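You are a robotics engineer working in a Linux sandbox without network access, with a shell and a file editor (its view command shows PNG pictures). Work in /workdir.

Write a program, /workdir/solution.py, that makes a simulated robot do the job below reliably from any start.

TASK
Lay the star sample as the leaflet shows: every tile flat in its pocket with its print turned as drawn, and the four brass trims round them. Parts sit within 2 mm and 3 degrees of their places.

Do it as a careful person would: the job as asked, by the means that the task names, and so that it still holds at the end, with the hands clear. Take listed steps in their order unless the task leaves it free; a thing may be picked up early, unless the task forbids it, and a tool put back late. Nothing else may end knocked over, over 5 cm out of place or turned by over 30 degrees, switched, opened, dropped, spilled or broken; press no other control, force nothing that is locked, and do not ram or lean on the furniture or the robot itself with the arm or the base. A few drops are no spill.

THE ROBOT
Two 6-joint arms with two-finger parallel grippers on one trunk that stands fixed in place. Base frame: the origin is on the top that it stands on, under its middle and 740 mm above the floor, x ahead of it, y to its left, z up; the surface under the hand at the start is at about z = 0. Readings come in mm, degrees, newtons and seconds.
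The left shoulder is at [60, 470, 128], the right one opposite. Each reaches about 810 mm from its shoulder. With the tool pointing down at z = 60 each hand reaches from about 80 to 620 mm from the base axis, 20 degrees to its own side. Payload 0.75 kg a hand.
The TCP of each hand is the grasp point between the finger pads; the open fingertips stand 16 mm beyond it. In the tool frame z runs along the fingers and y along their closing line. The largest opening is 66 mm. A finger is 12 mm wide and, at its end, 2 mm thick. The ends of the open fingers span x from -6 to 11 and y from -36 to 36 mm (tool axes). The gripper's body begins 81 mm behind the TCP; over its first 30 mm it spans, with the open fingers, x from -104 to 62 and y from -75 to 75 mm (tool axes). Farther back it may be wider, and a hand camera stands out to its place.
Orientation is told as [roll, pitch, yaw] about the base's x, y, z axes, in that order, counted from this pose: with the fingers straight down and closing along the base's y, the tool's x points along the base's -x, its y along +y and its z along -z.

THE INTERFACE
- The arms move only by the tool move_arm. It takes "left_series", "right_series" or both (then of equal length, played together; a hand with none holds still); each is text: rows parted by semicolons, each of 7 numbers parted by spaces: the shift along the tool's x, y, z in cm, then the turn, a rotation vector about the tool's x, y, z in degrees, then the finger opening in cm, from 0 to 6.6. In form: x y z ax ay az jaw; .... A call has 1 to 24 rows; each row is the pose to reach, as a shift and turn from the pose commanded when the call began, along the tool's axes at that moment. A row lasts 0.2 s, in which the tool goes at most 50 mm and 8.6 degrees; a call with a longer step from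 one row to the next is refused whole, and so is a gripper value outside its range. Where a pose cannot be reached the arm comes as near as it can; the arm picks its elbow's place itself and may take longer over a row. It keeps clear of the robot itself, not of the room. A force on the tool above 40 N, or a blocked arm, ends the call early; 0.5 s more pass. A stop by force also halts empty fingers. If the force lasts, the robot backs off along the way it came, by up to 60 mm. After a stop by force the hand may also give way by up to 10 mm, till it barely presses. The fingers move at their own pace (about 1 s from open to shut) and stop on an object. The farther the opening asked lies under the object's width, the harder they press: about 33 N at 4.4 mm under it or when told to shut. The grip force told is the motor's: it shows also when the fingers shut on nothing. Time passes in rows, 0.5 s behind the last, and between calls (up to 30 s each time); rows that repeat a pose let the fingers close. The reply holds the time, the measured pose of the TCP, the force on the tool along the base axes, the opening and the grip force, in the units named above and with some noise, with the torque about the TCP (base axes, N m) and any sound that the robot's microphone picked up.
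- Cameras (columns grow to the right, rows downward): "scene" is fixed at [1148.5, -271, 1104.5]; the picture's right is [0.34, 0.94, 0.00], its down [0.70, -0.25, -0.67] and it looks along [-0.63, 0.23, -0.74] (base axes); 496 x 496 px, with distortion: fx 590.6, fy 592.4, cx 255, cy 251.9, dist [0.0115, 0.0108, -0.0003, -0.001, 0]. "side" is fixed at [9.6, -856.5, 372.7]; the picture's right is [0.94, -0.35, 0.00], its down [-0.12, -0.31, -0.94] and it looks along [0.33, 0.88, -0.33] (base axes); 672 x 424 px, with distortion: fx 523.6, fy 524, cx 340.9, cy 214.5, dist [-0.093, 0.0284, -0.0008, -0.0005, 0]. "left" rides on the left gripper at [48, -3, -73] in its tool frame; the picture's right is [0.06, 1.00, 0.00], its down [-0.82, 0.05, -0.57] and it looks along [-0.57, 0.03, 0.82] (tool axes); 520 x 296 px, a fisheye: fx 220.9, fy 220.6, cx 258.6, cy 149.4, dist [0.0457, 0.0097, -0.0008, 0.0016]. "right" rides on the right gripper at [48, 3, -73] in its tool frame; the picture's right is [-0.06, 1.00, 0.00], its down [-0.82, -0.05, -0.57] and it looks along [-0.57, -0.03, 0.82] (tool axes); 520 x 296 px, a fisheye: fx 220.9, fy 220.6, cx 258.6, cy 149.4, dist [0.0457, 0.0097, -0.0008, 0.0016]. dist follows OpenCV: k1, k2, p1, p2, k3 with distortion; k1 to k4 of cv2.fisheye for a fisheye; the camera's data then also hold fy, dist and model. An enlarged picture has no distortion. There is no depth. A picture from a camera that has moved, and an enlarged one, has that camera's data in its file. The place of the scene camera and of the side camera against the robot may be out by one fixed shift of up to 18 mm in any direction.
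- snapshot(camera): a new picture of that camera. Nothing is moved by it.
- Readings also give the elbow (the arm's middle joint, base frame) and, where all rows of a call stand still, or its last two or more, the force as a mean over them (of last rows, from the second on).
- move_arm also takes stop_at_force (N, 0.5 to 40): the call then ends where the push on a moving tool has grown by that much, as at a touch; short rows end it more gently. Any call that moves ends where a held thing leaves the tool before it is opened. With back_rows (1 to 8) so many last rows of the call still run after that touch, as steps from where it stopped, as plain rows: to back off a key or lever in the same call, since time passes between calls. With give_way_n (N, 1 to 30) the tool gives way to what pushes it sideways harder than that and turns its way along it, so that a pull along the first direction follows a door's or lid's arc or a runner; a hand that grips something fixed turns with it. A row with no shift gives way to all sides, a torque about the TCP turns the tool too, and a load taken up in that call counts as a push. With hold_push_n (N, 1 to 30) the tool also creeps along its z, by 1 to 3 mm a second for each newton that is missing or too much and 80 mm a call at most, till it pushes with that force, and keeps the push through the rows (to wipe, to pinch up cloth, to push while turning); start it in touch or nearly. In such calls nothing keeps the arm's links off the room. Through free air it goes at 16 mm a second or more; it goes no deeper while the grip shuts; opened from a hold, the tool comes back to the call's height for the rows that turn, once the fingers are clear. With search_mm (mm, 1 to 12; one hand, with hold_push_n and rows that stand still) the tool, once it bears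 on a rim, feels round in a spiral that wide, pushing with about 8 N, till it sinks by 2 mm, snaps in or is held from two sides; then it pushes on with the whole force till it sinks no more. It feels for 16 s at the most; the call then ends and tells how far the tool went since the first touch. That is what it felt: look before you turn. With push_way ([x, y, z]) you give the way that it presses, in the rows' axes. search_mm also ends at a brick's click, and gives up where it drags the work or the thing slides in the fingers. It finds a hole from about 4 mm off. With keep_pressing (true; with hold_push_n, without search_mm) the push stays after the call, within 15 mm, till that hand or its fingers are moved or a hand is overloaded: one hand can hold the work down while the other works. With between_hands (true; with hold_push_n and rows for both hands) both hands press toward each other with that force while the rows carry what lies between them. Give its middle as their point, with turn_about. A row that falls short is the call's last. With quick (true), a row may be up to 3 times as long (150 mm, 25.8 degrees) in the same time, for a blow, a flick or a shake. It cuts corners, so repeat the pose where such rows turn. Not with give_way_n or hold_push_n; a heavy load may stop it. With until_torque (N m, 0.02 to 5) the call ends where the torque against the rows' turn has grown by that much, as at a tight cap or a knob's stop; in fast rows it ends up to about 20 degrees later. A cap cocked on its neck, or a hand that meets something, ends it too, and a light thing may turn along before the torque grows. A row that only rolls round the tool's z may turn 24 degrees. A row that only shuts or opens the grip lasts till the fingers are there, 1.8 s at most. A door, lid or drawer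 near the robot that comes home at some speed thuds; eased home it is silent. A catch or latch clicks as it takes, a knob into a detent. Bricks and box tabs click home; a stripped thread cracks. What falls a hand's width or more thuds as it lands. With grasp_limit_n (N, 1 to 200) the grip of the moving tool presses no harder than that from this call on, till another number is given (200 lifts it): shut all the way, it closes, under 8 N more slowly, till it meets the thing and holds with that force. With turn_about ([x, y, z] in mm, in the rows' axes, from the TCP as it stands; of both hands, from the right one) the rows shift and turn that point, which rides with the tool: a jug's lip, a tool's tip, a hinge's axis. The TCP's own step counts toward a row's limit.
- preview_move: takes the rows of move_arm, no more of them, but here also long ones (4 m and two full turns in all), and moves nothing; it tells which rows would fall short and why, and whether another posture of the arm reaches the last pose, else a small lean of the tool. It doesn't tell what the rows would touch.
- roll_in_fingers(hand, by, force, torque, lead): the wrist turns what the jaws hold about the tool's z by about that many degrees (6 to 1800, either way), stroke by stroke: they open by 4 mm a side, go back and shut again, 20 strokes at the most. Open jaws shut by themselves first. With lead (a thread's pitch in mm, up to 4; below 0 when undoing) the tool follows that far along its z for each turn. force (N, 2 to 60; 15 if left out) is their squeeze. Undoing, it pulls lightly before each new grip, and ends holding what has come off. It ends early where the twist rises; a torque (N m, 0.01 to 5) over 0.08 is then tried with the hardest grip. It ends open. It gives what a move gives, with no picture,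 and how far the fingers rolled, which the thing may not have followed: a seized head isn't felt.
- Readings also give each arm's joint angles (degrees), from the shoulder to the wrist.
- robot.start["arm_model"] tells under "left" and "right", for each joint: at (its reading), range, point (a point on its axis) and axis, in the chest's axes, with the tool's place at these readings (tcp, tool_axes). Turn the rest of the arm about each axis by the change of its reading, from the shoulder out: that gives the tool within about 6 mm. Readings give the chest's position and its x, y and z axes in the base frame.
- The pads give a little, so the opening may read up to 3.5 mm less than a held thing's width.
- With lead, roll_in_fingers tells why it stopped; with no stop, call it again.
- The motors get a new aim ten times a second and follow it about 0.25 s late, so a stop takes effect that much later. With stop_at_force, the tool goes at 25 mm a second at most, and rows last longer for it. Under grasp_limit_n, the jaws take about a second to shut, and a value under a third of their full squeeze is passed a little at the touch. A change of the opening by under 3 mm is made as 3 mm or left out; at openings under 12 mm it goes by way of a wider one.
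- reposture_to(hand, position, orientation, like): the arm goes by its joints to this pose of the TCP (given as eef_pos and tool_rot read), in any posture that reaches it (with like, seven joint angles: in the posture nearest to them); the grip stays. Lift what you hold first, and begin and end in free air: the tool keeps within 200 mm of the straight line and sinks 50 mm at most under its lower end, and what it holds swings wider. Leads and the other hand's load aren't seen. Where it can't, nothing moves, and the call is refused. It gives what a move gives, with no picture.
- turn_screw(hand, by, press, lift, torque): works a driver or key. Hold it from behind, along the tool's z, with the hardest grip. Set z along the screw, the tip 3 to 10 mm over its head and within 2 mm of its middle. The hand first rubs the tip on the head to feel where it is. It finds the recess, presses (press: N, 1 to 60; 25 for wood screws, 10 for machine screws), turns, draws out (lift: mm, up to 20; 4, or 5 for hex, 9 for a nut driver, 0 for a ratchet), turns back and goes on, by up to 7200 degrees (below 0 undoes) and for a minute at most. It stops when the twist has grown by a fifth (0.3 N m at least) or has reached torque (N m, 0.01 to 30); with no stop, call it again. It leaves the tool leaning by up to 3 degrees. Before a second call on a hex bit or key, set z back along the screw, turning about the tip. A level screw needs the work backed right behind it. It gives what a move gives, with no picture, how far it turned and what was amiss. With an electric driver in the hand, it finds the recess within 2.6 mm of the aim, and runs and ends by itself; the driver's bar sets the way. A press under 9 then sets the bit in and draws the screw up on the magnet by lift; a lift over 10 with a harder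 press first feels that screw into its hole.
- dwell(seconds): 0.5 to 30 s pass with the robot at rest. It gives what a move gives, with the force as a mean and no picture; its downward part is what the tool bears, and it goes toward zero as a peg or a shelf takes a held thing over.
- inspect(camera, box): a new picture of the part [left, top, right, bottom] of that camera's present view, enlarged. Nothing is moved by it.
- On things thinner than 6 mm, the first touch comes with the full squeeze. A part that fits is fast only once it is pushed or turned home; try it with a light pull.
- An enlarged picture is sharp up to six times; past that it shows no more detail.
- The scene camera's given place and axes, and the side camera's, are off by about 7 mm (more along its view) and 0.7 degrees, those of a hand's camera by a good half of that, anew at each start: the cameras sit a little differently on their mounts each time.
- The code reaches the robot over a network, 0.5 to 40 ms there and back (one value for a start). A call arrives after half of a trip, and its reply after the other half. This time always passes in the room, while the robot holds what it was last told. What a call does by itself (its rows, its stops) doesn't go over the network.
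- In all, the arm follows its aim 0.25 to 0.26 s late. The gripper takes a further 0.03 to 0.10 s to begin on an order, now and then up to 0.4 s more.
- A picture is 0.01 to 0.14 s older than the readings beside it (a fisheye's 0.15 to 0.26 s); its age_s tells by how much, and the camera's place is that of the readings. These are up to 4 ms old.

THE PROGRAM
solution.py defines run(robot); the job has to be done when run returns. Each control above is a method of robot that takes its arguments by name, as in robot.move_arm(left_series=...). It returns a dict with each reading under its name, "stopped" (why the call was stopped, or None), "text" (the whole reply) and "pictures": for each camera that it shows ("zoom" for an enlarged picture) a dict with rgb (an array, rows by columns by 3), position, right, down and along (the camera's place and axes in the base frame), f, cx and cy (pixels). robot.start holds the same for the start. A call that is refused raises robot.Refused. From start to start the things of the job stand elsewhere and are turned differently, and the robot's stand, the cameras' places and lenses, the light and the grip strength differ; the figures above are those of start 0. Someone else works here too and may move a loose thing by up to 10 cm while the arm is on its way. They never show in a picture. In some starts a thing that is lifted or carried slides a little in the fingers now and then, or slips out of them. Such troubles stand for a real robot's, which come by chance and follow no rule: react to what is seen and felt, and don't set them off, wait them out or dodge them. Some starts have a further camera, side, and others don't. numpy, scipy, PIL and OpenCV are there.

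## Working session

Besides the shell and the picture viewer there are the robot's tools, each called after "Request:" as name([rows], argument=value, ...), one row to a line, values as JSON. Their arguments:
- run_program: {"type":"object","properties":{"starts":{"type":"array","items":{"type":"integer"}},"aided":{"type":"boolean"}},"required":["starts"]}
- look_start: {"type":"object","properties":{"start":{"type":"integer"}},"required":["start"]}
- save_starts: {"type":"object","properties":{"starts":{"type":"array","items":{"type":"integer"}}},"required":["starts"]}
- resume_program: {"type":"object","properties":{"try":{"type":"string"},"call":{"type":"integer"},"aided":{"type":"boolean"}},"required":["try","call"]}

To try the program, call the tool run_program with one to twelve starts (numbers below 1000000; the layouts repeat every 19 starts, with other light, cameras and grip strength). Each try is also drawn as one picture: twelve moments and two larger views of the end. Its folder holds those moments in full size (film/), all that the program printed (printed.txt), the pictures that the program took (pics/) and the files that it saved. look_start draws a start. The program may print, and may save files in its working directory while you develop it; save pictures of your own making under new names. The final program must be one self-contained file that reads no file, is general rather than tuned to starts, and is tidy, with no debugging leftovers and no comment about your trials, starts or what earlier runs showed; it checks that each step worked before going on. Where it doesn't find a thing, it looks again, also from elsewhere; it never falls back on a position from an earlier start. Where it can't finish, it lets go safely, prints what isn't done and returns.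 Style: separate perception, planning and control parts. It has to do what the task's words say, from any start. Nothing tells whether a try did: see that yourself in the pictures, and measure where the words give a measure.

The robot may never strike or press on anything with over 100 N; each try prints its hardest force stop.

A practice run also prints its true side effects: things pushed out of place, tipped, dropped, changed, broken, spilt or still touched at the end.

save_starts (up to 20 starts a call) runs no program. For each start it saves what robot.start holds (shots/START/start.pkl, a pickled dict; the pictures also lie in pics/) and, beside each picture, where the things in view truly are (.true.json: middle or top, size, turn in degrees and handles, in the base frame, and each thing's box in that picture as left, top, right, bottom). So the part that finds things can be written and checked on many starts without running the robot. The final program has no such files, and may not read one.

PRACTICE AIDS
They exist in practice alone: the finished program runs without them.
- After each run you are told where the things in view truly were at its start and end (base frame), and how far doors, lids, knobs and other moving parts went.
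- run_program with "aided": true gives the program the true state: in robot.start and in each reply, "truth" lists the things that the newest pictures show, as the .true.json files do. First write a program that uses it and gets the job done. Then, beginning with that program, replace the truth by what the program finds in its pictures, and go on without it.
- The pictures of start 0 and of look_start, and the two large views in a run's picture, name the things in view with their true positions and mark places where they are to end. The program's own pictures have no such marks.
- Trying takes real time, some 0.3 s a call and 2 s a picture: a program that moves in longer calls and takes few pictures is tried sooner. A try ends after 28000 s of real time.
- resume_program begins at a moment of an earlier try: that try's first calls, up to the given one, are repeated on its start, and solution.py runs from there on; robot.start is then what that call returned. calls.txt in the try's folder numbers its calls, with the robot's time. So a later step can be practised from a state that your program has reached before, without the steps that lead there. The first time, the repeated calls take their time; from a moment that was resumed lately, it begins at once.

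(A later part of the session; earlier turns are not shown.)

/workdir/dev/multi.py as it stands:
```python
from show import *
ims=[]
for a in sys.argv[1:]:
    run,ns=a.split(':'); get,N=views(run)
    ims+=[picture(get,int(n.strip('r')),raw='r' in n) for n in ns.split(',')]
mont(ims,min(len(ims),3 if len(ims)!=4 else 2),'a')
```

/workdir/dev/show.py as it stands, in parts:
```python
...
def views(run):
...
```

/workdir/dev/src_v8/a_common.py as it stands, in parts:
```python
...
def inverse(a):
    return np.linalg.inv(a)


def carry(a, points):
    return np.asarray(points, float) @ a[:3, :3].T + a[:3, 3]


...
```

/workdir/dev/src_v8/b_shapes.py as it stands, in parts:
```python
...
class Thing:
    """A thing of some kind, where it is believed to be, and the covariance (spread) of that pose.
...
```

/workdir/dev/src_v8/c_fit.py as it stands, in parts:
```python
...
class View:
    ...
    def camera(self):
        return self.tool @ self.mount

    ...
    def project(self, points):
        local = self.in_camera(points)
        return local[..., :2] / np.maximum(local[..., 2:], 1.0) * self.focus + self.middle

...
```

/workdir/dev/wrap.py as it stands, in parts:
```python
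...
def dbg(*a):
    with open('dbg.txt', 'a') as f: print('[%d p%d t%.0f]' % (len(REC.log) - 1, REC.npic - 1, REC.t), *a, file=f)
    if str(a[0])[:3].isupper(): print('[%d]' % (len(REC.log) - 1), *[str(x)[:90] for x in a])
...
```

```bash
cd /workdir/dev; sed -n 110,240p ../src/c_fit.py; cat ../src/b_shapes.py
```

```text
        use = self.to_expect(view, thing, cover, height, reach) & np.isin(shape.paint, paints or shape.paint)
        points, paint = carry(thing.pose, shape.point[use]), shape.paint[use]
        pixels = view.project(points)
        along = view.project(points + shape.along[use] @ turn.T) - pixels
        across, extent = unit(along)[:, ::-1] * (-1, 1), np.linalg.norm(along, axis=1)
        across *= np.sign(((view.project(points + shape.inward[use] @ turn.T) - pixels) * across).sum(1))[:, None]
        offset, strength = np.zeros(len(points)), np.zeros(len(points))
        for name in set(paint):
            rows = paint == name
            colour = face_colour(view, thing, name, cover, height) if name in shape.spots else 0.0
            if colour is not None:
                offset[rows], strength[rows] = self.search(view, pixels[rows], across[rows], name, colour, reach)
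        found = strength > 0.03
        self.expected, self.extent = len(points), extent[found] * len(points) / max(extent.sum(), 1e-9)
        self.index = np.flatnonzero(use)[found]
        self.weight = 2 / np.maximum(np.bincount(shape.edge[use], minlength=1)[shape.edge[self.index]], 4)
        self.across, self.pixels = across[found], (pixels + offset[:, None] * across)[found]
        self.thing, self.view = thing, view

    @staticmethod
    def to_expect(view, thing, cover, height, reach):
        """Which edge points should show.

        Brass has no edge against brass or under glare. A side in bright light is as white as the print, so a
        wide search would take its foot for its top.
        """
        shape, points = thing.shape, carry(thing.pose, thing.shape.point)
        sight = unit(view.camera[:3, 3] - points) @ thing.pose[:3, :3]
        use = ((shape.first * sight).sum(1) > shape.grazing) != ((shape.second * sight).sum(1) > shape.grazing)
        if thing.kind == "trim":
            inside = view.project(carry(thing.pose, shape.point + 3 * shape.inward))
            use, height = use & (view.sample(inside[None])[0].sum(1) < BURNT_OUT), np.maximum(points[:, 2] - 1, 0)
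        if thing.kind in ("point", "corner") and reach > 5:
            use &= (shape.paint != "light") | ((shape.inward * sight).sum(1) > 0) | ~shape.square
        return use & view.shows(points, cover, height)

    @staticmethod
    def search(view, pixels, across, paint, colour, reach):
        step = 0.5 if reach < 8 else 1.0
        span = np.arange(-reach - 3, reach + 3.01, step)
        lines = pixels[:, None] + span[:, None] * across[:, None]
        colours = np.mean([view.sample(lines + k * across[:, None, ::-1] * (-1, 1)) for k in (-3, -1, 1, 3)], 0)
        signal, match = edge_signals(colours, paint, colour)
        one = int(1 / step)
        rise = (np.roll(signal, -one, 1) - np.roll(signal, one, 1)) / 2
        score = np.minimum(rise, 0.1 + rise / 4) * np.roll(match, -2 * one, 1) / (1 + 0.5 * (span / reach) ** 2)
        score[:, np.abs(span) > reach] = -1
        rows, best = np.arange(len(pixels)), score.argmax(1)
        strength = score[rows, best]
        change = colour_change(np.roll(colours, -one, 1) - np.roll(colours, one, 1))
        for _ in range(one):
            best = best + np.argmax([change[rows, best + k] for k in (-1, 0, 1)], 0) - 1
        before, peak, after = (change[rows, best + k] for k in (-1, 0, 1))
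        fraction = np.clip((before - after) / np.minimum(before - 2 * peak + after, -1e-9) / 2, -1, 1)
        return span[best] + step * fraction, strength

    def errors(self):
        """The edges' distances from the model in pixels, and how these change as the points move."""
        view = self.view
        points = carry(self.thing.pose, self.thing.shape.point[self.index])
        local = view.in_camera(points)
        slope = np.c_[self.across, -(self.across * local[:, :2]).sum(1) / local[:, 2]] * view.focus / local[:, 2:]
        return ((view.project(points) - self.pixels) * self.across).sum(1), slope @ view.camera[:3, :3].T, points

    def in_place(self, tolerance=1.2):
        """The indices of the shape's points whose edges were found where the model has them."""
        return self.index[np.abs(self.errors()[0]) < tolerance]

    def count(self, tolerance=1.2):
        """How many edge points were found where the model has them; those that show small count less."""
        return self.extent[np.abs(self.errors()[0]) < tolerance].sum()

    def share(self, tolerance=1.2):
        return self.count(tolerance) / max(self.expected, 8)


def face_colour(view, thing, paint, cover, height):
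    colours = view.colours(carry(thing.pose, thing.shape.spots[paint]), cover, height)
    return np.median(colours, 0) if len(colours) else None


def narrowing(reach):
    """Search widths in pixels, from reach down to the finest."""
    return np.geomspace(max(reach, 3.0), 2.0, int(np.log(max(reach, 3.0) / 2) / 0.45) + 2)


def find_edges(view, things, others, reach, paints=None):
    """The Edges of each of the things; the others only hide them."""
    found, cover = {}, view.cover([*things, *others])
    for thing in things:
        rest = [each for each in (*things, *others) if each is not thing]
        found[thing] = Edges(view, thing, view.cover(rest, 2) if thing.kind == "trim" else cover, reach, paints)
    return found


def fit(view, things, reaches, tool=None, free=None, others=(), paints=None, also=()):
    """Move the view's tool and the free things till the things' edges match the picture, and also these fixed views.

    tool is the spread within which the tool may move (None: it is fixed), and free maps a thing to such
    a spread. Returns each thing's Edges in the view, with the spread that is left to it.
    """
    free = free or {}
    priors = [(view.tool, spread_of(1e-3, 1e-3) if tool is None else tool), *((t.pose, free[t]) for t in free)]
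    priors = [(expected, np.linalg.inv(spread)) for expected, spread in priors]
    slot, size = {thing: 6 * (k + 1) for k, thing in enumerate(free)}, 6 * len(priors)
    for reach in reaches:
        found, *more = (find_edges(each, things, others, reach, paints) for each in (view, *also))
        for scale in np.array([0.6, 0.3, 0.15, 0.15]) * reach:
            matrix, pull = np.zeros((size, size)), np.zeros(size)
            for k, (now, (expected, spring)) in enumerate(zip([view.tool, *(t.pose for t in free)], priors)):
                matrix[6 * k:6 * k + 6, 6 * k:6 * k + 6] = spring
                pull[6 * k:6 * k + 6] = spring @ twist_between(now, expected)
            for thing, edges in (item for each in (found, *more) for item in each.items()):
                error, slope, points = edges.errors()
                rows = np.zeros((len(error), size))
                if edges.view is view:
                    rows[:, :6] = -np.c_[slope, np.radians(np.cross(points - view.tool[:3, 3], slope))]
                if thing in slot:
                    rows[:, slot[thing]:slot[thing] + 6] = np.c_[slope, np.radians(np.cross(points - thing.position, slope))]
                weight = edges.weight / (1 + (error / max(scale, 0.5)) ** 2) ** 2 / max(scale, 1.0) ** 2
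                matrix += rows.T @ (rows * weight[:, None])
                pull -= rows.T @ (weight * error)
            step = np.linalg.solve(matrix, pull)
            view.tool = twisted(view.tool, step[:6])
            for thing, k in slot.items():
                thing.pose = twisted(thing.pose, step[k:k + 6])
                found[thing].spread = np.linalg.inv(matrix[k:k + 6, k:k + 6])
    return found


# ======================================================================================================
# What the things look like
# ======================================================================================================

TILE_SIDE, TILE_HEIGHT, TILE_FACE, TILE_CHAMFER = 50.0, 12.0, 24.9, 0.7
TRIM_LENGTH, TRIM_WIDTH, TRIM_HEIGHT, TRIM_RADIUS = 238.0, 12.0, 18.0, 113.5
STAR_TIP, STAR_WAIST, BOARD_TOP = 20.45, 4.67, 12.0
PITCH, FLOOR, RIB_TOP, RIM_TOP, RIM_INNER, RIM_OUTER = 53.0, 14.0, 17.9, 20.0, 120.0, 130.0
FINGERTIP, FULL_OPENING = np.array([2.7, 0.0, 16.0]), 66.0


class Shape:
    """Sample points on a thing's edges, the spots that tell its faces' colours, and its corners.

    An edge shows where exactly one of its two faces is turned to the camera; an edge with a single
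    face shows whenever that face does. Its paint says what lies on its inner side. A shiny face that is
    seen at a sine under grazing only mirrors what lies round it, and counts as hidden.
    """

    def __init__(self, corners=(), grazing=0.0):
        self.corners, self.grazing = np.array(corners, float).reshape(-1, 3), grazing
        self.point, self.along, self.inward, self.first, self.second = (np.zeros((0, 3)) for _ in range(5))
        self.paint, self.edge = np.zeros(0, "U8"), np.zeros(0, int)
        self.spots = {}

    @property
    def square(self):
        """Which points lie on edges that run along an axis."""
        return np.abs(self.along).max(1) > 0.99

    def add_edge(self, start, end, inside, paint, first, second=(0, 0, 0), step=3.0, margin=2.0):
        start, end = np.array(start, float), np.array(end, float)
        length, along = np.linalg.norm(end - start), unit(end - start)
        count = max(2, int((length - 2 * margin) / step) + 1)
        points = start + np.linspace(margin, length - margin, count)[:, None] * along
        inward = inside - start - along * np.dot(inside - start, along)
        self.point = np.vstack([self.point, points])
        for name, value in (("along", along), ("inward", unit(inward)), ("first", first), ("second", second)):
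            setattr(self, name, np.vstack([getattr(self, name), np.tile(value, (count, 1))]))
        self.paint = np.append(self.paint, [paint] * count)
        self.edge = np.append(self.edge, [len(self.edge)] * count)

    def add_top(self, outline, paint, **spacing):
        """The edges round a level, convex patch of one colour."""
        outline = np.array(outline, float)
        for start, end in zip(outline, np.roll(outline, -1, 0)):
            self.add_edge(start, end, outline.mean(0), paint, (0, 0, 1), **spacing)
        self.spots[paint] = np.vstack([outline.mean(0) + k * (outline - outline.mean(0)) for k in (0.15, 0.3, 0.45)])

    def add_bar(self, start, end, paint, **spacing):
        """The long edges of a convex bar, given by the outlines of its two ends."""
        start, end = np.array(start, float), np.array(end, float)
        middle = (start.mean(0) + end.mean(0)) / 2
        normals = unit(np.cross(np.roll(start, -1, 0) - start, end - start))
        normals *= np.sign(((start - middle) * normals).sum(1))[:, None]
        for k in range(len(start)):
            self.add_edge(start[k], end[k], middle, paint, normals[k - 1], normals[k], **spacing)


def tile_shape(kind):
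    """A tile about the middle of its underside; the light half has its right angle at (+x, +y).

    The print runs down over a small chamfer, so its outline lies a little under the top.
    """
    a, b, h, low = TILE_SIDE / 2, TILE_FACE, TILE_HEIGHT, TILE_HEIGHT - TILE_CHAMFER
    shape = Shape(list(itertools.product((-a, a), (-a, a), (0, h))))
    if kind == "corner":
        shape.add_top([(b, b, low), (-b, b, low), (-b, -b, low), (b, -b, low)], "light")
        for x, y in itertools.product((-1, 1), (-1, 1)):
            for tip in ((x * STAR_TIP, 0, h), (0, y * STAR_TIP, h)):
                shape.add_edge((x * STAR_WAIST, y * STAR_WAIST, h), tip, h * UP, "navy", UP, step=2.5, margin=3.5)
        for paint, sizes in (("light", (13, 16, 19)), ("navy", (1, 2))):
            shape.spots[paint] = np.array([(x * r, y * r, h) for x in (-1, 1) for y in (-1, 1) for r in sizes])
    else:
        shape.add_top([(b, b, low), (-b, b, low), (b, -b, low)], "light", margin=4.0)
        shape.add_top([(-b, -b, low), (b, -b, low), (-b, b, low)], "navy", margin=4.0)
        shape.point[np.abs(shape.point[:, :2].sum(1)) < 0.1, 2] = h
    return shape


def trim_shape():
    """A trim about the middle of its underside: it runs along x and has its long side at +y.

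    Its chamfers show now as brass and now as a gleam, so its edges are taken to run along their middles.
    """
    def end_outline(inset):
        a, w, low, high = TRIM_LENGTH / 2 - inset, TRIM_WIDTH / 2 - inset, inset, TRIM_HEIGHT - inset
        return np.array([(a, w, low), (a, w, high), (a - 2 * w, -w, high), (a - 2 * w, -w, low)])
    shape, end = Shape(np.vstack([end_outline(0), end_outline(0) * (-1, 1, 1)]), grazing=0.2), end_outline(0.25)
    shape.add_bar(end, end * (-1, 1, 1), "brass", step=4.0)
    for sign in (1, -1):
        outline, mitre = end * (sign, 1, 1), unit((sign, -1, 0))
        inside = np.array([sign * (TRIM_LENGTH / 2 - 1.5 * TRIM_WIDTH), 0, TRIM_HEIGHT / 2])
        for k, beside in enumerate([(0, 1, 0), (0, 0, 1), (0, -1, 0), (0, 0, -1)]):
            shape.add_edge(outline[k], outline[(k + 1) % 4], inside, "brass", mitre, beside, step=2.0)
    return shape


def grid_shape():
    """The setting grid about the middle of its underside: green ribs between the pockets and a green rim."""
    shape = Shape()
    rib = [(-1.0, FLOOR), (0.0, RIB_TOP), (1.0, FLOOR)]
    rim = [(RIM_INNER, FLOOR), (RIM_INNER, 18.0), (RIM_INNER + 2, RIM_TOP), (RIM_OUTER, RIM_TOP), (RIM_OUTER, FLOOR)]
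    for order in ([0, 1, 2], [1, 0, 2]):
        for line, cell in itertools.product(range(-2, 3), range(-2, 2)):
            ends = [np.array([(line * PITCH + u, v * PITCH, z) for u, z in rib])[:, order] for v in (cell, cell + 1)]
            shape.add_bar(*ends, "rib", step=5.0, margin=7.0)
        for sign in (1, -1):
            ends = [np.array([(sign * u, v, z) for u, z in rim])[:, order] for v in (-112, 112)]
            shape.add_bar(*ends, "rim", step=5.0)
    return shape


def finger_points(opening, sign, points):
    """Points on one finger, given from the middle of its inner end, in the tool's axes."""
    return FINGERTIP + (np.array(points, float) + (0, opening / 2, 0)) * (1, sign, 1)


def finger_shape(opening):
    """The outline of both fingers' ends as the hand's camera sees them."""
    shape = Shape()
    for sign in (1, -1):
        near, far, far_up, back, back_up, inside = finger_points(
            opening, sign, [(5, 0, 0), (-5, 0, 0), (-19, 3.8, -40), (5, 1.6, 0), (13.1, 19.2, -40), (0, 5, -20)])
        shape.add_edge(near, far, inside, "dark", (0, 0, -1), step=0.7, margin=1.5)
        shape.add_edge(far, far_up, inside, "dark", (0, 0, -1), step=2.0, margin=3.0)
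        shape.add_edge(back, back_up, inside, "dark", (0, 0, -1), step=2.0)
    return shape


def finger_corners(opening):
    """The corners of convex solids round each finger and round its carriage."""
    finger = [(5, 0, 0), (-5, 0, 0), (5, 2, 0), (-5, 2, 0), (-32, 7, -76), (-32, 30, -76), (18, 7, -62), (18, 30, -62)]
    carriage = [(x, y, z) for x, z in ((-32, -76), (18, -56)) for y in (22, 75)]
    return [finger_points(opening, sign, solid) for sign in (1, -1) for solid in (finger, carriage)]


SHAPES = {"centre": tile_shape("centre"), "point": tile_shape("point"), "corner": tile_shape("corner"),
          "trim": trim_shape(), "grid": grid_shape(),
          "block": Shape(list(itertools.product((-RIM_OUTER, RIM_OUTER), (-RIM_OUTER, RIM_OUTER), (0, RIB_TOP)))),
          "rim": Shape(list(itertools.product((-RIM_OUTER, RIM_OUTER), (RIM_INNER + 1, RIM_OUTER), (0, RIM_TOP)))),
          "light half": Shape([(x * TILE_FACE, y * TILE_FACE, TILE_HEIGHT) for x, y in ((1, 1), (-1, 1), (1, -1))])}


class Thing:
    """A thing of some kind, where it is believed to be, and the covariance (spread) of that pose.

    A rough trim has only been seen as a yellow bar: which way round it lies is not known yet.
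    """

    def __init__(self, kind, place, shape=None, rough=False):
        self.kind, self.pose, self.shape, self.rough = kind, place, shape or SHAPES[kind], rough
        self.spread = spread_of(6.0, 6.0)

    def carried(self, a):
        """A copy of this thing, moved by a."""
        other, both = copy.copy(self), np.kron(np.eye(2), a[:3, :3])
        other.pose, other.spread = a @ self.pose, both @ self.spread @ both.T
        return other

    def learn(self, place, spread):
        """Merge in a measured pose; returns whether it agreed with the belief, which else gives way."""
        gap = twist_between(self.pose, place)
        agrees = gap @ np.linalg.solve(self.spread + spread, gap) < 30
        if not agrees:
            self.spread = self.spread + spread_of(3.0, 3.0)
        gain = self.spread @ np.linalg.inv(self.spread + spread)
        self.pose, self.spread = twisted(self.pose, gain @ gap), self.spread - gain @ self.spread
        return agrees

    @property
    def position(self):
        return self.pose[:3, 3]

    @property
    def corners(self):
        return carry(self.pose, self.shape.corners)

    @property
    def middle(self):
        return carry(self.pose, (self.shape.corners.min(0) + self.shape.corners.max(0)) / 2)

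    @property
    def top(self):
        return self.corners[:, 2].max()

    @property
    def bottom(self):
        return self.corners[:, 2].min()

    def distance(self, points):
        """How far the nearest of the points is from the box round this thing."""
        local, corners = carry(inverse(self.pose), points), self.shape.corners
        return np.linalg.norm(local - np.clip(local, corners.min(0), corners.max(0)), axis=1).min()
```

```bash
cd /workdir/dev; cat > t35.py <<'E'
from show import *
import re
for run in sorted(glob.glob('/workdir/runs/030_*')):
    get,N=views(run); out=[]
    for line in open(run+'/dbg.txt'):
        m=re.match(r'\[(\d+) p(\d+) t\d+\]\s+misfit \[(.*?)\]',line)
        if m:
            v,f=get(int(m.group(2)))
            ts=[t for x in f for t in x['things'] if len(x['things'])==1]
            if ts and ts[-1][0]=='trim':
                P=ts[-1][1]; t=Thing('trim',P); u=v.project(t.corners); cam=carry(inverse(P),v.camera[:3,3]); z=(inverse(P)@v.tool)[:3,2]
                out.append('p%s top %.0f x %.0f..%.0f cam(%.0f %.0f %.0f) z(%.2f %.2f) %s'%(m.group(2),u[:,1].min(),u[:,0].min(),u[:,0].max(),*cam,z[0],z[1],' '.join(m.group(3).split())))
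    print(run[-7:]); print('  '+'\n  '.join(out))
print(v.size,v.focus)
E
python3 t35.py; python3 au.py 030_start56 030_start57 030_start58 030_start59 030_start60 030_start62 030_start63 030_start64 030_start65 030_start66 030_start67 | cut -c1-200
```

```text
start56
  p191 top 100 x 68..433 cam(-1 -57 218) z(0.00 0.42) 0.61 1.09
  p218 top 109 x 74..428 cam(6 -62 213) z(-0.01 0.10) inf inf
  p240 top 116 x 80..429 cam(-0 -63 215) z(0.01 0.09) 1.38 1.28
  p255 top 109 x 84..430 cam(-3 -58 220) z(-0.01 0.09) 0.65 1.85
  p270 top 114 x 81..430 cam(1 -62 216) z(0.01 0.09) 0.1 0.67
start57
  p197 top 117 x 75..423 cam(-1 -62 216) z(0.01 0.09) 1.79 1.08
  p214 top 107 x 65..427 cam(0 -54 220) z(0.01 0.42) 0.44 0.07
  p230 top 118 x 75..422 cam(2 -63 216) z(-0.00 0.08) 0.22 0.46
  p244 top 107 x 82..438 cam(-4 -57 215) z(0.01 0.09) 0.14 0.94
start58
  p214 top 100 x 58..436 cam(0 -53 212) z(0.00 0.42) 0.23 1.13
  p231 top 118 x 64..421 cam(-2 -63 210) z(-0.00 0.09) 0.49 1.2
  p248 top 96 x 52..431 cam(2 -53 213) z(0.01 0.41) 0.46 0.59
  p264 top 115 x 85..434 cam(-4 -59 217) z(0.00 0.08) 0.06 0.39
start59
  p203 top 106 x 66..437 cam(2 -55 207) z(0.00 0.09) 0.89 0.97
  p245 top 108 x 83..442 cam(-3 -57 213) z(0.00 0.09) 0.41 0.87
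  p264 top 92 x 63..450 cam(-5 -59 208) z(0.00 0.42) 0.12 0.73
  p278 top 106 x 78..434 cam(-6 -56 214) z(-0.00 0.09) 0.14 0.81
start60
  p196 top 95 x 59..424 cam(-1 -60 220) z(0.02 0.42) 0.95 0.76
  p214 top 110 x 67..418 cam(-4 -59 218) z(0.00 0.09) 0.58 0.86
  p230 top 109 x 81..440 cam(-3 -57 213) z(0.00 0.09) 1.28 1.08
  p250 top 109 x 80..436 cam(-5 -58 214) z(0.00 0.09) 0.23 1.64
start61
  p207 top 92 x 76..437 cam(9 -64 221) z(-0.02 0.42) 1.72 1.12
  p221 top -48 x 19..473 cam(5 -62 222) z(0.00 0.13) inf inf
  p254 top 89 x 72..435 cam(5 -66 221) z(0.00 0.42) 0.45 0.91
  p294 top 92 x 78..441 cam(7 -64 220) z(-0.02 0.43) 0.56 0.87
  p309 top -59 x 17..477 cam(6 -63 222) z(-0.00 0.12) inf inf
  p440 top -54 x 13..477 cam(6 -64 218) z(0.00 0.14) inf inf
  p510 top -56 x 13..484 cam(3 -63 215) z(0.00 0.14) inf inf
  p534 top -52 x 16..476 cam(6 -62 220) z(-0.00 0.13) inf inf
  p553 top -107 x 17..534 cam(15 -68 205) z(-0.08 0.13) inf inf
  p576 top -54 x 18..480 cam(5 -64 218) z(-0.00 0.14) inf inf
  p616 top -51 x 36..466 cam(6 -62 234) z(-0.01 0.12) inf inf
  p625 top -43 x 30..465 cam(6 -62 229) z(-0.00 0.13) inf inf
  p655 top -52 x 23..480 cam(4 -62 221) z(-0.00 0.14) inf inf
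  p662 top -42 x 31..465 cam(4 -62 229) z(0.00 0.14) inf inf
start62
  p207 top 98 x 76..433 cam(-5 -60 224) z(0.00 0.42) 0.73 0.91
  p222 top 116 x 82..427 cam(0 -64 218) z(0.02 0.10) 1.83 0.89
  p240 top 105 x 78..432 cam(-0 -56 217) z(-0.02 0.09) 0.44 0.29
  p256 top 106 x 81..432 cam(-4 -55 220) z(-0.00 0.09) 0.18 1.22
start63
  p188 top 98 x 65..439 cam(-5 -59 214) z(0.01 0.43) 0.91 0.74
  p202 top 100 x 66..444 cam(-5 -57 211) z(0.01 0.43) 0.76 0.58
  p217 top 95 x 60..442 cam(-2 -58 210) z(0.00 0.42) 0.14 0.48
  p239 top 95 x 64..444 cam(-3 -60 211) z(0.00 0.42) 0.15 0.92
start64
  p200 top 119 x 78..424 cam(0 -63 217) z(0.01 0.09) 1.1 0.7
  p214 top 117 x 81..426 cam(1 -63 217) z(0.01 0.09) 1.05 0.48
  p229 top 103 x 74..434 cam(-4 -58 220) z(0.00 0.43) 1.33 0.77
  p247 top 103 x 71..435 cam(-2 -56 219) z(-0.00 0.42) 0.15 1.08
start65
  p194 top 108 x 78..433 cam(4 -57 215) z(0.01 0.09) 1.36 0.73
  p218 top 94 x 73..443 cam(-5 -59 216) z(-0.00 0.42) 0.73 0.79
  p239 top 117 x 87..432 cam(-3 -64 217) z(0.00 0.09) 0.52 0.95
  p253 top 121 x 89..428 cam(-4 -64 220) z(0.00 0.08) 0.15 0.88
start66
  p206 top 95 x 78..441 cam(-5 -61 220) z(-0.00 0.42) 0.33 0.68
  p224 top 37 x 59..458 cam(-6 -61 219) z(0.01 0.30) 0.56 0.68
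  p239 top 94 x 69..439 cam(-2 -60 217) z(-0.00 0.42) 0.27 0.25
  p256 top 96 x 72..440 cam(-5 -60 218) z(0.00 0.42) 0.07 0.4
start67
  p219 top 119 x 89..424 cam(6 -63 223) z(-0.00 0.08) 1.28 0.49
  p237 top 117 x 85..425 cam(4 -63 221) z(0.00 0.08) 1.95 0.96
  p260 top 107 x 75..428 cam(-6 -57 224) z(0.02 0.43) 0.31 0.51
  p274 top 112 x 92..437 cam(-2 -61 220) z(0.01 0.09) 0.14 0.99
[520 520] 286.1
030_start56 0 elev 44 inner -4.50 outer 7.10 width 11.60
030_start56 1 elev 45 inner -5.20 outer 5.85 width 11.05
030_start56 2 elev 46 inner -5.15 outer 6.15 width 11.30
030_start56 3 elev 44 inner -5.65 outer 5.80 width 11.45
030_start57 0 elev 43 inner -4.15 outer 7.50 width 11.65
030_start57 1 elev 43 inner -5.15 outer 6.25 width 11.40
030_start57 2 elev 45 inner -5.40 outer 5.85 width 11.25
030_start57 3 elev 43 inner -5.70 outer 5.45 width 11.15
030_start58 0 elev 42 inner -5.15 outer 6.25 width 11.40
030_start58 1 elev 42 inner -5.30 outer 6.25 width 11.55
030_start58 2 elev 45 inner -6.00 outer 5.20 width 11.20
030_start58 3 elev 42 inner -6.15 outer 5.25 width 11.40
030_start59 0 elev 44 inner -4.90 outer 6.55 width 11.45
030_start59 1 elev 43 inner -6.05 outer 5.15 width 11.20
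030_start59 2 elev 44 inner -6.10 outer 5.20 width 11.30
030_start59 3 elev 43 inner -5.50 outer 5.60 width 11.10
030_start60 0 elev 46 inner -5.20 outer 6.20 width 11.40
030_start60 1 elev 45 inner -4.90 outer 6.30 width 11.20
030_start60 2 elev 44 inner -5.75 outer 5.35 width 11.10
030_start60 3 elev 46 inner -6.40 outer 4.75 width 11.15
030_start62 0 elev 45 inner -5.10 outer 6.30 width 11.40
030_start62 1 elev 45 inner -5.50 outer 5.70 width 11.20
030_start62 2 elev 46 inner -5.95 outer 5.30 width 11.25
030_start62 3 elev 45 inner -6.00 outer 5.40 width 11.40
030_start63 0 elev 44 inner -6.75 outer 4.50 width 11.25
030_start63 1 elev 44 inner -5.15 outer 6.05 width 11.20
030_start63 2 elev 43 inner -4.90 outer 6.60 width 11.50
030_start63 3 elev 43 inner -6.00 outer 5.45 width 11.45
030_start64 0 elev 45 inner -5.65 outer 5.80 width 11.45
030_start64 1 elev 44 inner -6.15 outer 5.05 width 11.20
030_start64 2 elev 44 inner -6.55 outer 4.60 width 11.15
030_start64 3 elev 44 inner -5.35 outer 5.75 width 11.10
030_start65 0 elev 44 inner -4.90 outer 6.75 width 11.65
030_start65 1 elev 44 inner -6.60 outer 5.80 width 12.40
030_start65 2 elev 44 inner -6.00 outer 5.15 width 11.15
030_start65 3 elev 45 inner -5.35 outer 5.85 width 11.20
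030_start66 0 elev 46 inner -5.70 outer 5.70 width 11.40
030_start66 1 elev 46 inner -5.80 outer 5.30 width 11.10
030_start66 2 elev 46 inner -5.50 outer 5.85 width 11.35
030_start66 3 elev 46 inner -6.15 outer 5.20 width 11.35
030_start67 0 elev 46 inner -5.15 outer 6.30 width 11.45
030_start67 1 elev 45 inner -4.95 outer 6.30 width 11.25
030_start67 2 elev 46 inner -7.20 outer 3.85 width 11.05
030_start67 3 elev 45 inner -6.75 outer 4.75 width 11.50
```

```bash
cd /workdir/dev; grep -n -A12 "p218 t" ../runs/030_start56/dbg.txt | cut -c1-230 | head -24; cat au.py audit.py; python3 multi.py 030_start56:218,r218
```

```text
245:[533 p218 t810]    misfit [inf inf] [ 0.51  0.22 -0.22 -0.   -0.52 -1.36] grid 0.76 [-0.   -0.14  0.04 -0.03]
246:[533 p218 t810] NOT SEATED
247-[541 p221 t829]    study [334.47 140.86] 3693/0.91/0.94/-28/26 3687/0.92/0.92/-29/26 2753/0.48/0.52/-61/31 1801/0.75/0.42/-30/35 1765/0.43/0.36/90/34 1739/0.95/0.53/-29/26 (array([332.38, 138.2 ,  25.57]), np.float64(1.1), arr
248-[541 p221 t829] left the trim of step 6 at (0, 114) mm from the grid's middle from [332.54 133.95  17.64] yaw 0 lean 10 gap 5.0 shift 0 slot yaw 1
249-[543 p222 t838]    end part 1.00 seen [ 1.26  0.35 -0.37 -0.01  0.3   0.24] -> [ 1.05  0.35 -0.15] z 14.2 tilt 28.2
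250-[545 p223 t840]    above part 0.97 seen [-0.01 -0.03 -0.24 -0.    0.11 -0.09] -> [-0.05 -0.   -0.11] z 14.3 tilt 28.2
251-[547 p224 t843]       miss [-0.29 -1.89 -8.93 -0.37 -0.17  0.03] part 0.97 seen [ 0.06  0.2  -0.36  0.   -0.16  0.12] -> [ 0.05  0.17 -0.26] z 13.9 tilt 28.2
252-[549 p225 t845]       miss [-2.04 -3.28  0.54  0.54 -0.45  0.05] part 0.98 seen [ 0.03 -0.15 -0.32 -0.    0.05 -0.03] -> [-0.03 -0.05 -0.13] z 13.8 tilt 28.2
253-[551 p226 t847]       miss [ -0.7    0.41 -11.45   0.37  -0.17   0.39] part 0.97 seen [ 0.09  0.01 -0.07  0.01 -0.26  0.1 ] -> [0.05 0.04 0.03] z 13.8 tilt 28.2
254-[553 p227 t849]       miss [-0.66 -1.37  1.28 -0.22 -0.03 -0.43] part 0.98 seen [-0.01 -0.11 -0.18 -0.    0.03  0.05] -> [-0.02 -0.04 -0.06] z 13.8 tilt 28.2
255-[554 p227 t850]    gripped 11.1 [ 0.31 -0.   28.2 ] [0.83 0.5  0.75 0.4  0.51 0.6 ] [-0.5  0.2  0.5]
256-[556 p228 t853]    lifted held 0.99 seen [0.31 0.18 0.19 0.   0.31 0.32] -> [0.08 0.15 0.17 0.22]
257-[558 p229 t856]    over held 0.99 seen [0.27 0.39 0.03 0.02 0.43 0.3 ] -> [0.1  0.35 0.14 0.25] grid 0.95 [-0.86  0.71 -0.42 -0.19]
258-[560 p230 t857]       miss [ -1.68   1.21 -11.27  -0.26   0.07   0.  ] held 0.99 seen [ 0.17  0.43 -0.07  0.04  0.42  0.22] -> [0.08 0.39 0.1  0.21] grid 0.89 [ 0.96 -0.02 -0.11  0.04]
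from show import *
import re
rows=[]
for run in sys.argv[1:]:
    d=glob.glob('/workdir/runs/'+run)[0]; get,N=views(d); F=pickle.load(open(d+'/fits.pkl','rb'))
    for k,n,m in re.findall(r'audit (\d) (\d+) (\d+)',open(d+'/dbg.txt').read()):
        k,n,m=int(k),int(n),int(m); v0,f=get(n); v,_=get(m); v.tool=v0.tool
        G=[P for kind,P,c,e in f[-1]['things'] if kind=='grid'][0]
        place=G@[s for s in leaflet() if s.kind=='trim'][k].pose
        cam=carry(inverse(place),v.camera[:3,3]); ang=np.degrees(np.arctan2(cam[2]-18,-cam[1]))
        u=np.arange(-20,14,0.05); x=np.arange(4,22,0.25)
        pts=np.stack(np.meshgrid(u,x,[18.0],indexing='xy'),-1)[:,:,0][...,[1,0,2]]
        im=v.sample(v.project(carry(place,pts))); prof=im.mean(0)
        g=np.abs(np.gradient(cv2.GaussianBlur(np.log(prof+8)[None],(0,0),2)[0],axis=0)).sum(1)
        outer=u[(u>3)&(u<12)][g[(u>3)&(u<12)].argmax()]
        inner=u[(u>-9)&(u<-2)][g[(u>-9)&(u<-2)].argmax()]
        print(run,k,'elev %.0f inner %.2f outer %.2f width %.2f'%(ang,inner,outer,outer-inner))
        s=cv2.resize(np.clip(im*1.2,0,255).astype(np.uint8)[:36,:,::-1],None,fx=2,fy=1)
        for t in (-6,6): cv2.line(s,(int((t+20)*40),0),(int((t+20)*40),8),(0,0,255),1)
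        cv2.putText(s,'%s %d'%(run[4:],k),(5,20),0,0.6,(0,0,255),2); rows.append(s); rows.append(np.zeros((2,s.shape[1],3),np.uint8))
cv2.imwrite('/workdir/view/a.png',np.vstack(rows))

def audit(job):
    b = job.bench
    for k, slot in enumerate(s for s in b.slots if s.kind == 'trim' and s.part):
        place = b.grid.pose @ slot.pose
        try:
            choices = []
            for arm in b.busy_first:
                for lean in (0, 10, -10, 18):
                    tool = tool_pose(carry(place, (0, -112, 130)), yaw_of(place) + 90, lean) @ pose(-CAMERA_PLACE)
                    choices.append((strain(arm, tool) + abs(lean) / 5 + (arm is not b.busy), arm, tool))
            arm, tool = cheapest(choices)
            view = b.view_from(arm, tool); b.sight_grid(arm, view, 1.5); n = view.number
            u = arm.robot.snapshot(camera=arm.side)['pictures'][arm.side]
            d = view.in_camera(carry(place, (0, 0, 18))); r = np.hypot(d[0], d[1]); th = np.arctan2(r, d[2]); px = np.array([u['cx'], u['cy']]) + u['f'] * th * d[:2] / r
            box = tuple(int(v) for v in (*(px - 40), *(px + 40))); arm.look(box)
            dbg('audit', k, n, REC.npic - 1)
        except Exception as e: dbg('audit failed', k, repr(e))
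    b.use(None)
_finish = Job.finish
def finish(self):
    _finish(self)
    if len(self.open_slots()) < 4: audit(self)
Job.finish = finish
```

View /workdir/view/a.png

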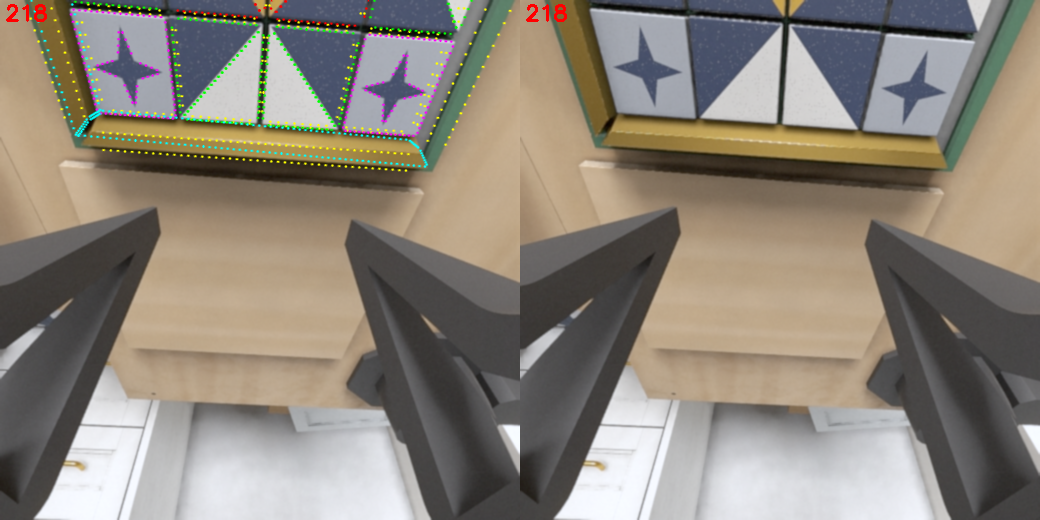

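```bash
cd /workdir/dev; python3 au.py 030_start65 030_start67 030_start57 >/dev/null; sed -n '/p20[0-9] t/,/p218 t/p' ../runs/030_start65/dbg.txt | cut -c1-250 | tail -18; sed -n '/p25[4-9] t/,/p260 t/p' ../runs/030_start67/dbg.txt | cut -c1-250 | tail -9
```

```text
[486 p201 t754]    over held 0.99 seen [ 0.34 -0.18 -0.03 -0.03  0.13  0.03] -> [ 0.03 -0.15  0.05  0.09] grid 0.81 [-0.25 -1.41 -0.5  -0.34]
[488 p202 t756]       miss [  1.18  -0.65 -16.83   0.23  -0.26  -0.03] held 0.98 seen [ 0.01 -0.25 -0.03 -0.05  0.11  0.08] -> [ 0.01 -0.21  0.03  0.05] grid 0.82 [ 0.27 -0.29  1.42 -0.  ]
[490 p203 t758]       miss [-1.88 -0.57  1.79  0.93 -0.26  0.02] held 0.98 seen [-0.04 -0.24 -0.12 -0.06  0.05  0.1 ] -> [-0.   -0.19 -0.01  0.  ] grid 0.73 [ 0.03  0.21 -0.31  0.05]
[492 p204 t760]       miss [-2.44 -2.18 -0.91  0.22  0.14  0.31] held 0.98 seen [ 0.04 -0.2  -0.15 -0.06  0.02  0.12] -> [-0.   -0.16 -0.01 -0.01] grid 0.80 [-0.29  0.41 -0.98  0.11]
[494 p205 t762]       miss [  0.25   0.58 -15.98   1.42  -1.41  -0.18] held 0.96 seen [ 0.03 -0.25 -0.01 -0.06  0.06  0.08] -> [ 0.01 -0.2   0.02  0.04] grid 0.78 [ 0.38 -0.47  0.81 -0.08]
[496 p206 t764]       miss [-2.19  0.3  -0.93  1.04 -0.01 -0.13] held 0.98 seen [-0.   -0.24 -0.16 -0.06  0.02  0.09] -> [-0.   -0.18 -0.02 -0.02] grid 0.71 [-0.09 -0.01  0.03  0.04]
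[498 p207 t766]       miss [-2.77 -1.74 -0.71  0.13  0.54  0.09] held 0.98 seen [ 0.02 -0.21 -0.13 -0.06 -0.    0.09] -> [-0.   -0.16 -0.02 -0.02] grid 0.83 [-0.18  0.62 -0.19  0.02]
[500 p208 t769]       miss [ -0.46  -1.14 -12.42   0.79  -0.64   0.04] held 0.98 seen [ 0.03 -0.25 -0.02 -0.06  0.09  0.08] -> [ 0.01 -0.2   0.02  0.04] grid 0.77 [ 0.32 -0.72  0.05  0.  ]
[502 p209 t771]       miss [-0.49 -0.57  2.25  0.35  0.03  0.11] held 0.98 seen [-0.01 -0.24 -0.19 -0.06  0.02  0.08] -> [-0.01 -0.18 -0.03 -0.03] grid 0.75 [0.04 0.27 0.   0.03]
[503 p210 t771]       miss [-0.57  2.66 -0.18  0.33  0.04  0.09] held 0.94 seen [-0.02 -0.24 -0.11 -0.06 -0.03  0.09] -> [-0.01 -0.18 -0.02 -0.03] grid 0.75 [-0.07  0.08 -0.06  0.03]
[505 p211 t772]       miss [-1.    0.21 -0.09 -0.33  0.17  0.12] held 0.98 seen [-0.01 -0.2  -0.1  -0.05 -0.02  0.09] -> [-0.   -0.16 -0.02 -0.02] grid 0.77 [-0.18 -0.16  0.07 -0.03]
[507 p212 t773]       miss [-1.03  0.08 -0.23 -0.36  0.17  0.13] held 0.98 seen [-0.   -0.19 -0.06 -0.05 -0.02  0.08] -> [-0.   -0.15 -0.01 -0.02] grid 0.75 [-0.12  0.13  0.05 -0.02]
[509 p213 t774]       miss [-0.98 -0.01 -0.19 -0.37  0.2   0.14] held 0.98 seen [-0.01 -0.19 -0.07 -0.05 -0.02  0.07] -> [-0.   -0.15 -0.01 -0.02] grid 0.80 [-0.08  0.05 -0.14 -0.01]
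[511 p214 t776]       miss [ 0.88 -0.24 -0.46 -0.45 -0.18  0.14] held 0.98 seen [-0.05 -0.19 -0.08 -0.05 -0.02  0.1 ] -> [-0.01 -0.15 -0.02 -0.02] grid 0.81 [-0.18 -0.05 -0.2  -0.04]
[513 p215 t778]       pushed [-0.69  0.42 -1.25 -0.21  0.08  0.06] held 0.98 seen [-0.08 -0.17 -0.45 -0.05 -0.14  0.1 ] -> [-0.02 -0.11 -0.1  -0.15] grid 0.79 [ 0.22 -0.2   0.24  0.05] bottom 16.0 [-0.1  0.5 -2.3]
[515 p216 t779]       pushed [-0.09  0.47 -0.56 -0.14 -0.06 -0.13] held 0.97 seen [ 0.27 -0.08 -1.34 -0.04 -0.22  0.16] -> [-0.03  0.04 -0.36 -0.35] grid 0.77 [0.28 0.23 0.27 0.01] bottom 15.5 [ 3.2 -4.7 -0.2]
[517 p217 t780]       pushed [ 0.8   0.6   0.35  0.22  0.16 -0.13] held 0.97 seen [ 0.17 -0.04 -2.01 -0.02 -0.59  0.16] -> [-0.1   0.12 -0.64 -0.71] grid 0.77 [-0.24 -0.11 -0.22  0.06] bottom 14.9 [ 2.3 -4.6  1.1]
[523 p218 t797]    misfit [0.73 0.79] [ 0.21  0.49  0.27 -0.   -0.33 -0.21] grid 0.99 [-0.02  0.02  0.04  0.01]
[610 p254 t894]       miss [-0.61 -0.51  2.08 -0.19 -0.09 -0.1 ] held 0.94 seen [-0.02  0.42 -0.53  0.1  -0.19 -0.08] -> [ 0.01  0.39 -0.22 -0.18] grid 0.78 [-0.53  0.16 -0.   -0.03]
[612 p255 t895]       miss [ 0.14  0.7   1.76  0.11 -0.24  0.14] held 0.85 seen [ 0.04  0.43 -0.44  0.1  -0.19 -0.06] -> [ 0.01  0.4  -0.21 -0.16] grid 0.74 [ 0.47 -0.32  0.02 -0.02]
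[614 p256 t896]       miss [-0.51 -0.43  0.71 -0.16 -0.09 -0.2 ] held 0.91 seen [ 0.03  0.42 -0.51  0.1  -0.19 -0.1 ] -> [ 0.01  0.4  -0.23 -0.18] grid 0.79 [-0.23  0.22 -0.06 -0.01]
[616 p257 t898]       pushed [-0.01 -0.75  0.48 -0.16 -0.33  0.08] held 0.89 seen [-0.03  0.41 -0.75  0.1  -0.22 -0.06] -> [ 0.02  0.39 -0.19 -0.14] grid 0.77 [ 0.51 -0.23 -0.08  0.03] bottom 15.7 [-3.6  2.4 -1.7]
[618 p258 t900]       pushed [ 1.04 -0.04 -0.43  0.34 -0.44  0.02] held 0.90 seen [ 0.12  0.44 -0.22  0.1  -0.07 -0.04] -> [ 0.04  0.36 -0.12 -0.03] grid 0.73 [-0.12  0.19  0.07 -0.04] bottom 16.5 [ 1.  -2.5 -1.6]
[620 p259 t901]       pushed [ 2.54 -0.05 -0.34  0.77 -0.32  0.01] held 0.96 seen [ 0.11  0.43 -0.34  0.1  -0.09 -0.12] -> [ 0.03  0.38 -0.17 -0.09] grid 0.71 [ 0.13 -0.12  0.19  0.05] bottom 16.5 [ 0.6 -0.7 -0.5]
[626 p260 t917]    misfit [0.31 0.51] [-0.09  0.46  0.05 -0.    0.23  0.05] grid 0.96 [0.01 0.08 0.03 0.01]
```

View /workdir/view/a.png

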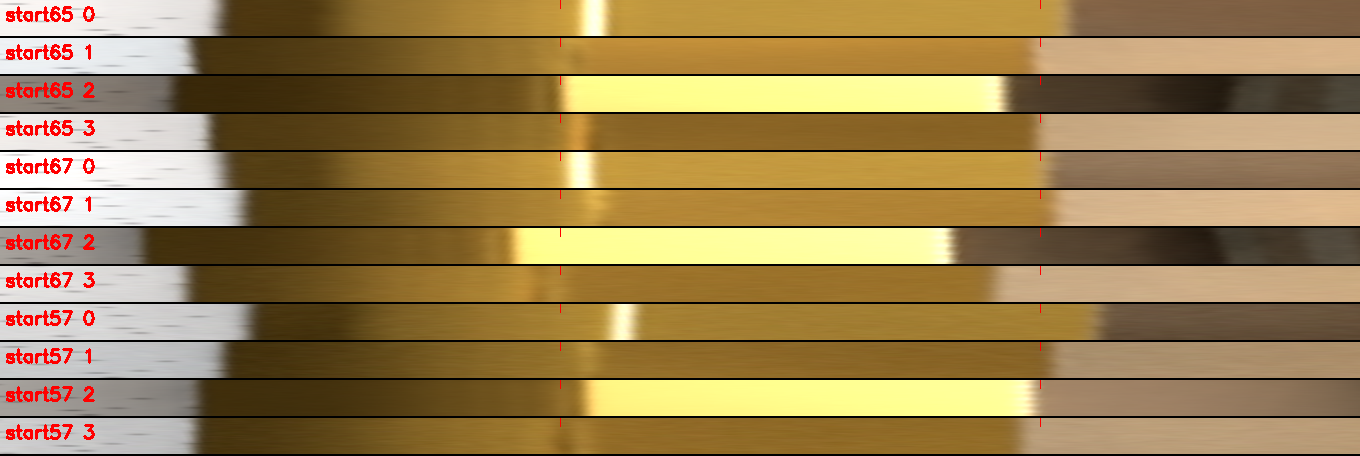

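```bash
cd /workdir/dev; cat t5.py | head -40; cat ed.py; cat b.sh; cat chaos.py; cat x6.py st.py
```

```text
from lib import *
class R: pass
def checkpoint(b): pass
for K in [int(x) for x in sys.argv[1:]] or range(19):
    r=R(); r.start=pickle.load(open(f'/workdir/shots/{K}/start.pkl','rb')); tr=json.load(open(f'/workdir/shots/{K}/pics/000_scene.true.json'))['things']
    job=Job(r); b=job.bench; b.grid.pose=pose((*tr[0]['centre'][:2],0),(0,0,wrapped(tr[0]['yaw'],90)))
    b.loose=[Thing(t['name'].split()[0],pose((*t['centre'][:2],12),(0,0,t['yaw']+180*('centre' in t['name'])))) for t in tr[1:]]
    gy=b.grid.position[1]
    miss=[k for k in ('centre','point','corner') if b.missing(k)>0]
    b.loose+=[Thing(miss[0],pose((449,[t for t in b.loose][-1].position[1],12)))]; b.survey()
    b.loose+=[Thing('trim',pose((342,gy+s*y,12),(0,0,90-90*s))) for s in (1,-1) for y in (350,395)]
    out=[];t=time.time()
    for step in (2,3,4,5,6):
        if step==6:
            for s in (1,-1):
                ly=Thing('trim',pose((342,gy+s*440,6))@pose(turn=(90,0,0))@pose((0,0,-9)))
                places=[p for sl in job.open_slots() for p in job.places(sl)]
                sp=[x for x in b.spots(ly) if leads_on(b.arms,'trim',x,places)]
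                c=best_handover(b.arms,ly,np.clip(b.grid.position,(250,-40,0),(330,40,0)),sp,b.obstacles)
                out.append('[H %d %s %s]'%(len(sp),c[0].side[0],c[5][:2,3].round()) if c else 'NOHANDOVER')
                if c: print(c[1].lean,c[4].lean,c[2][:3,3],[a.chain.reach(T,a.offsets) for a,T in ((c[0],c[1].tool),(c[0],c[1].tool_at(c[2])),(c[3],c[4].tool),(c[3],c[4].tool_over(c[5])))])
        for _ in range(4):
            kind=[s.kind for s in b.slots if s.step==step][0]
            pairs=pairings(b.arms,[p for p in b.loose if p.kind==kind],[s for s in b.slots if s.kind==kind and not s.part],b.grid.pose)
            if not pairs: out.append('none'); continue
            part,slot=pairs[0]; pl=job.places(slot); c=best_grasp(b.arms,part,pl,b.obstacles)
            b.loose.remove(part); slot.part=part
            if not c: out.append('FAIL'); continue
            a,g,k=c; T=g.tool_at(pl[k])
            # the way there must be solvable and level
            q0=a.joints_for(at_height(g.tool,60)); q1=a.joints_for(at_height(T,60)); P=a.chain.line(q0,q1,30); hold=inverse(g.tool)@part.pose
            bad=any(p is None for p in P) or max(tilt_of(a.chain.place(p)@hold) for p in P)>1 or np.abs(np.diff(P,axis=0)).max()>14 or (np.abs(np.array(P)[:,5])>172).any()
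            if bad: print(np.array([p if p is not None else np.zeros(6) for p in P]))
            part.pose=pl[k]
            out.append('%s%d/%.0f%s%s'%(a.side[0],g.lean,strain(a,T),'' if g.gap==7 else 'g%.0f'%g.gap,'BAD' if bad else ''))
    print(K,' '.join(out),'%.0fs'%(time.time()-t))
def sub(f,a,b,n=1):
    import glob
    f=glob.glob('/workdir/src/'+f+'*')[0] if '/' not in f else f
    s=open(f).read(); assert a in s,(f,a); open(f,'w').write(s.replace(a,b) if n==0 else s.replace(a,b,n))
def cut(f,a,b,new):
    """replace from the start of a up to (not including) b"""
    import glob
    f=glob.glob('/workdir/src/'+f+'*')[0] if '/' not in f else f
    s=open(f).read(); i=s.index(a); j=s.index(b,i+1) if b else len(s); open(f,'w').write(s[:i]+new+s[j:])
#!/bin/sh
cd /workdir/dev; cat ../src/[a-z]_*.py "$@" wrap.py > ../solution.py; python3 -m py_compile ../solution.py

CHAOS, DROPS = dict(tile=0.4, trim=0.55), []
_send, _take = Arm.send, Hands.take
def send(self, poses):
    fate = getattr(self, 'fate', None)
    if self.load and fate is not None and len(poses) > 8 and fingertip_height(self.tool) > 50 and np.linalg.norm((poses[-1] - poses[0])[:2, 3]) > 40:
        k = max(3, int(fate * (len(poses) - 2))); self.fate = None
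        _send(self, poses[:k]); DROPS.append(self.tool[:2, 3]); self.opening = min(66, self.load.breadth + 14)
        dbg('DROP', self.load.part.kind, self.tool[:3, 3])
        _send(self, [poses[k - 1]] * 2); self.opening = 0; _send(self, [poses[k - 1]])
        raise Mishap('chaos: the held thing left the tool')
    _send(self, poses)
def take(self, arm, grasp):
    global RNG
    if 'RNG' not in globals(): RNG = np.random.default_rng(int(abs(self.bench.grid.position[0] * 1000)))
    arm.fate = None; _take(self, arm, grasp); kind = 'trim' if grasp.part.kind == 'trim' else 'tile'
    count = take.__dict__.setdefault(kind, [])
    if RNG.random() < CHAOS[kind] and len(count) < 6: arm.fate = RNG.uniform(0.3, 1.0); count.append(1)
Arm.send, Hands.take = send, take

def carry_on(job):
    job.bench.calibrate = job.bench.survey = lambda: None
    try: job.lay_sample()
    except Mishap as mishap: print('Giving up', mishap); job.trouble = mishap
    job.finish()
def experiment(robot):
    job = restore(robot, STATE)
    if job.bench.busy is None:
        for arm in job.bench.arms: arm.reseat(job.bench.parking(arm))
    carry_on(job)
import pickle,sys,glob,base64,numpy as np
np.set_printoptions(precision=1,suppress=True)
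run=glob.glob('/workdir/runs/'+sys.argv[1])[0]; S=pickle.load(open(run+'/states.pkl','rb'))
print(list(S))
for k in sys.argv[2:]:
    d=pickle.loads(S[int(k)]); print(k,[(x[0],x[1][:3,3].round(1).tolist(),round(np.degrees(np.arctan2(x[1][1,0],x[1][0,0]))),x[3]) for x in d['loose']])
    open('state.py','w').write('STATE = %r\n'%base64.b64encode(S[int(k)]).decode())
```

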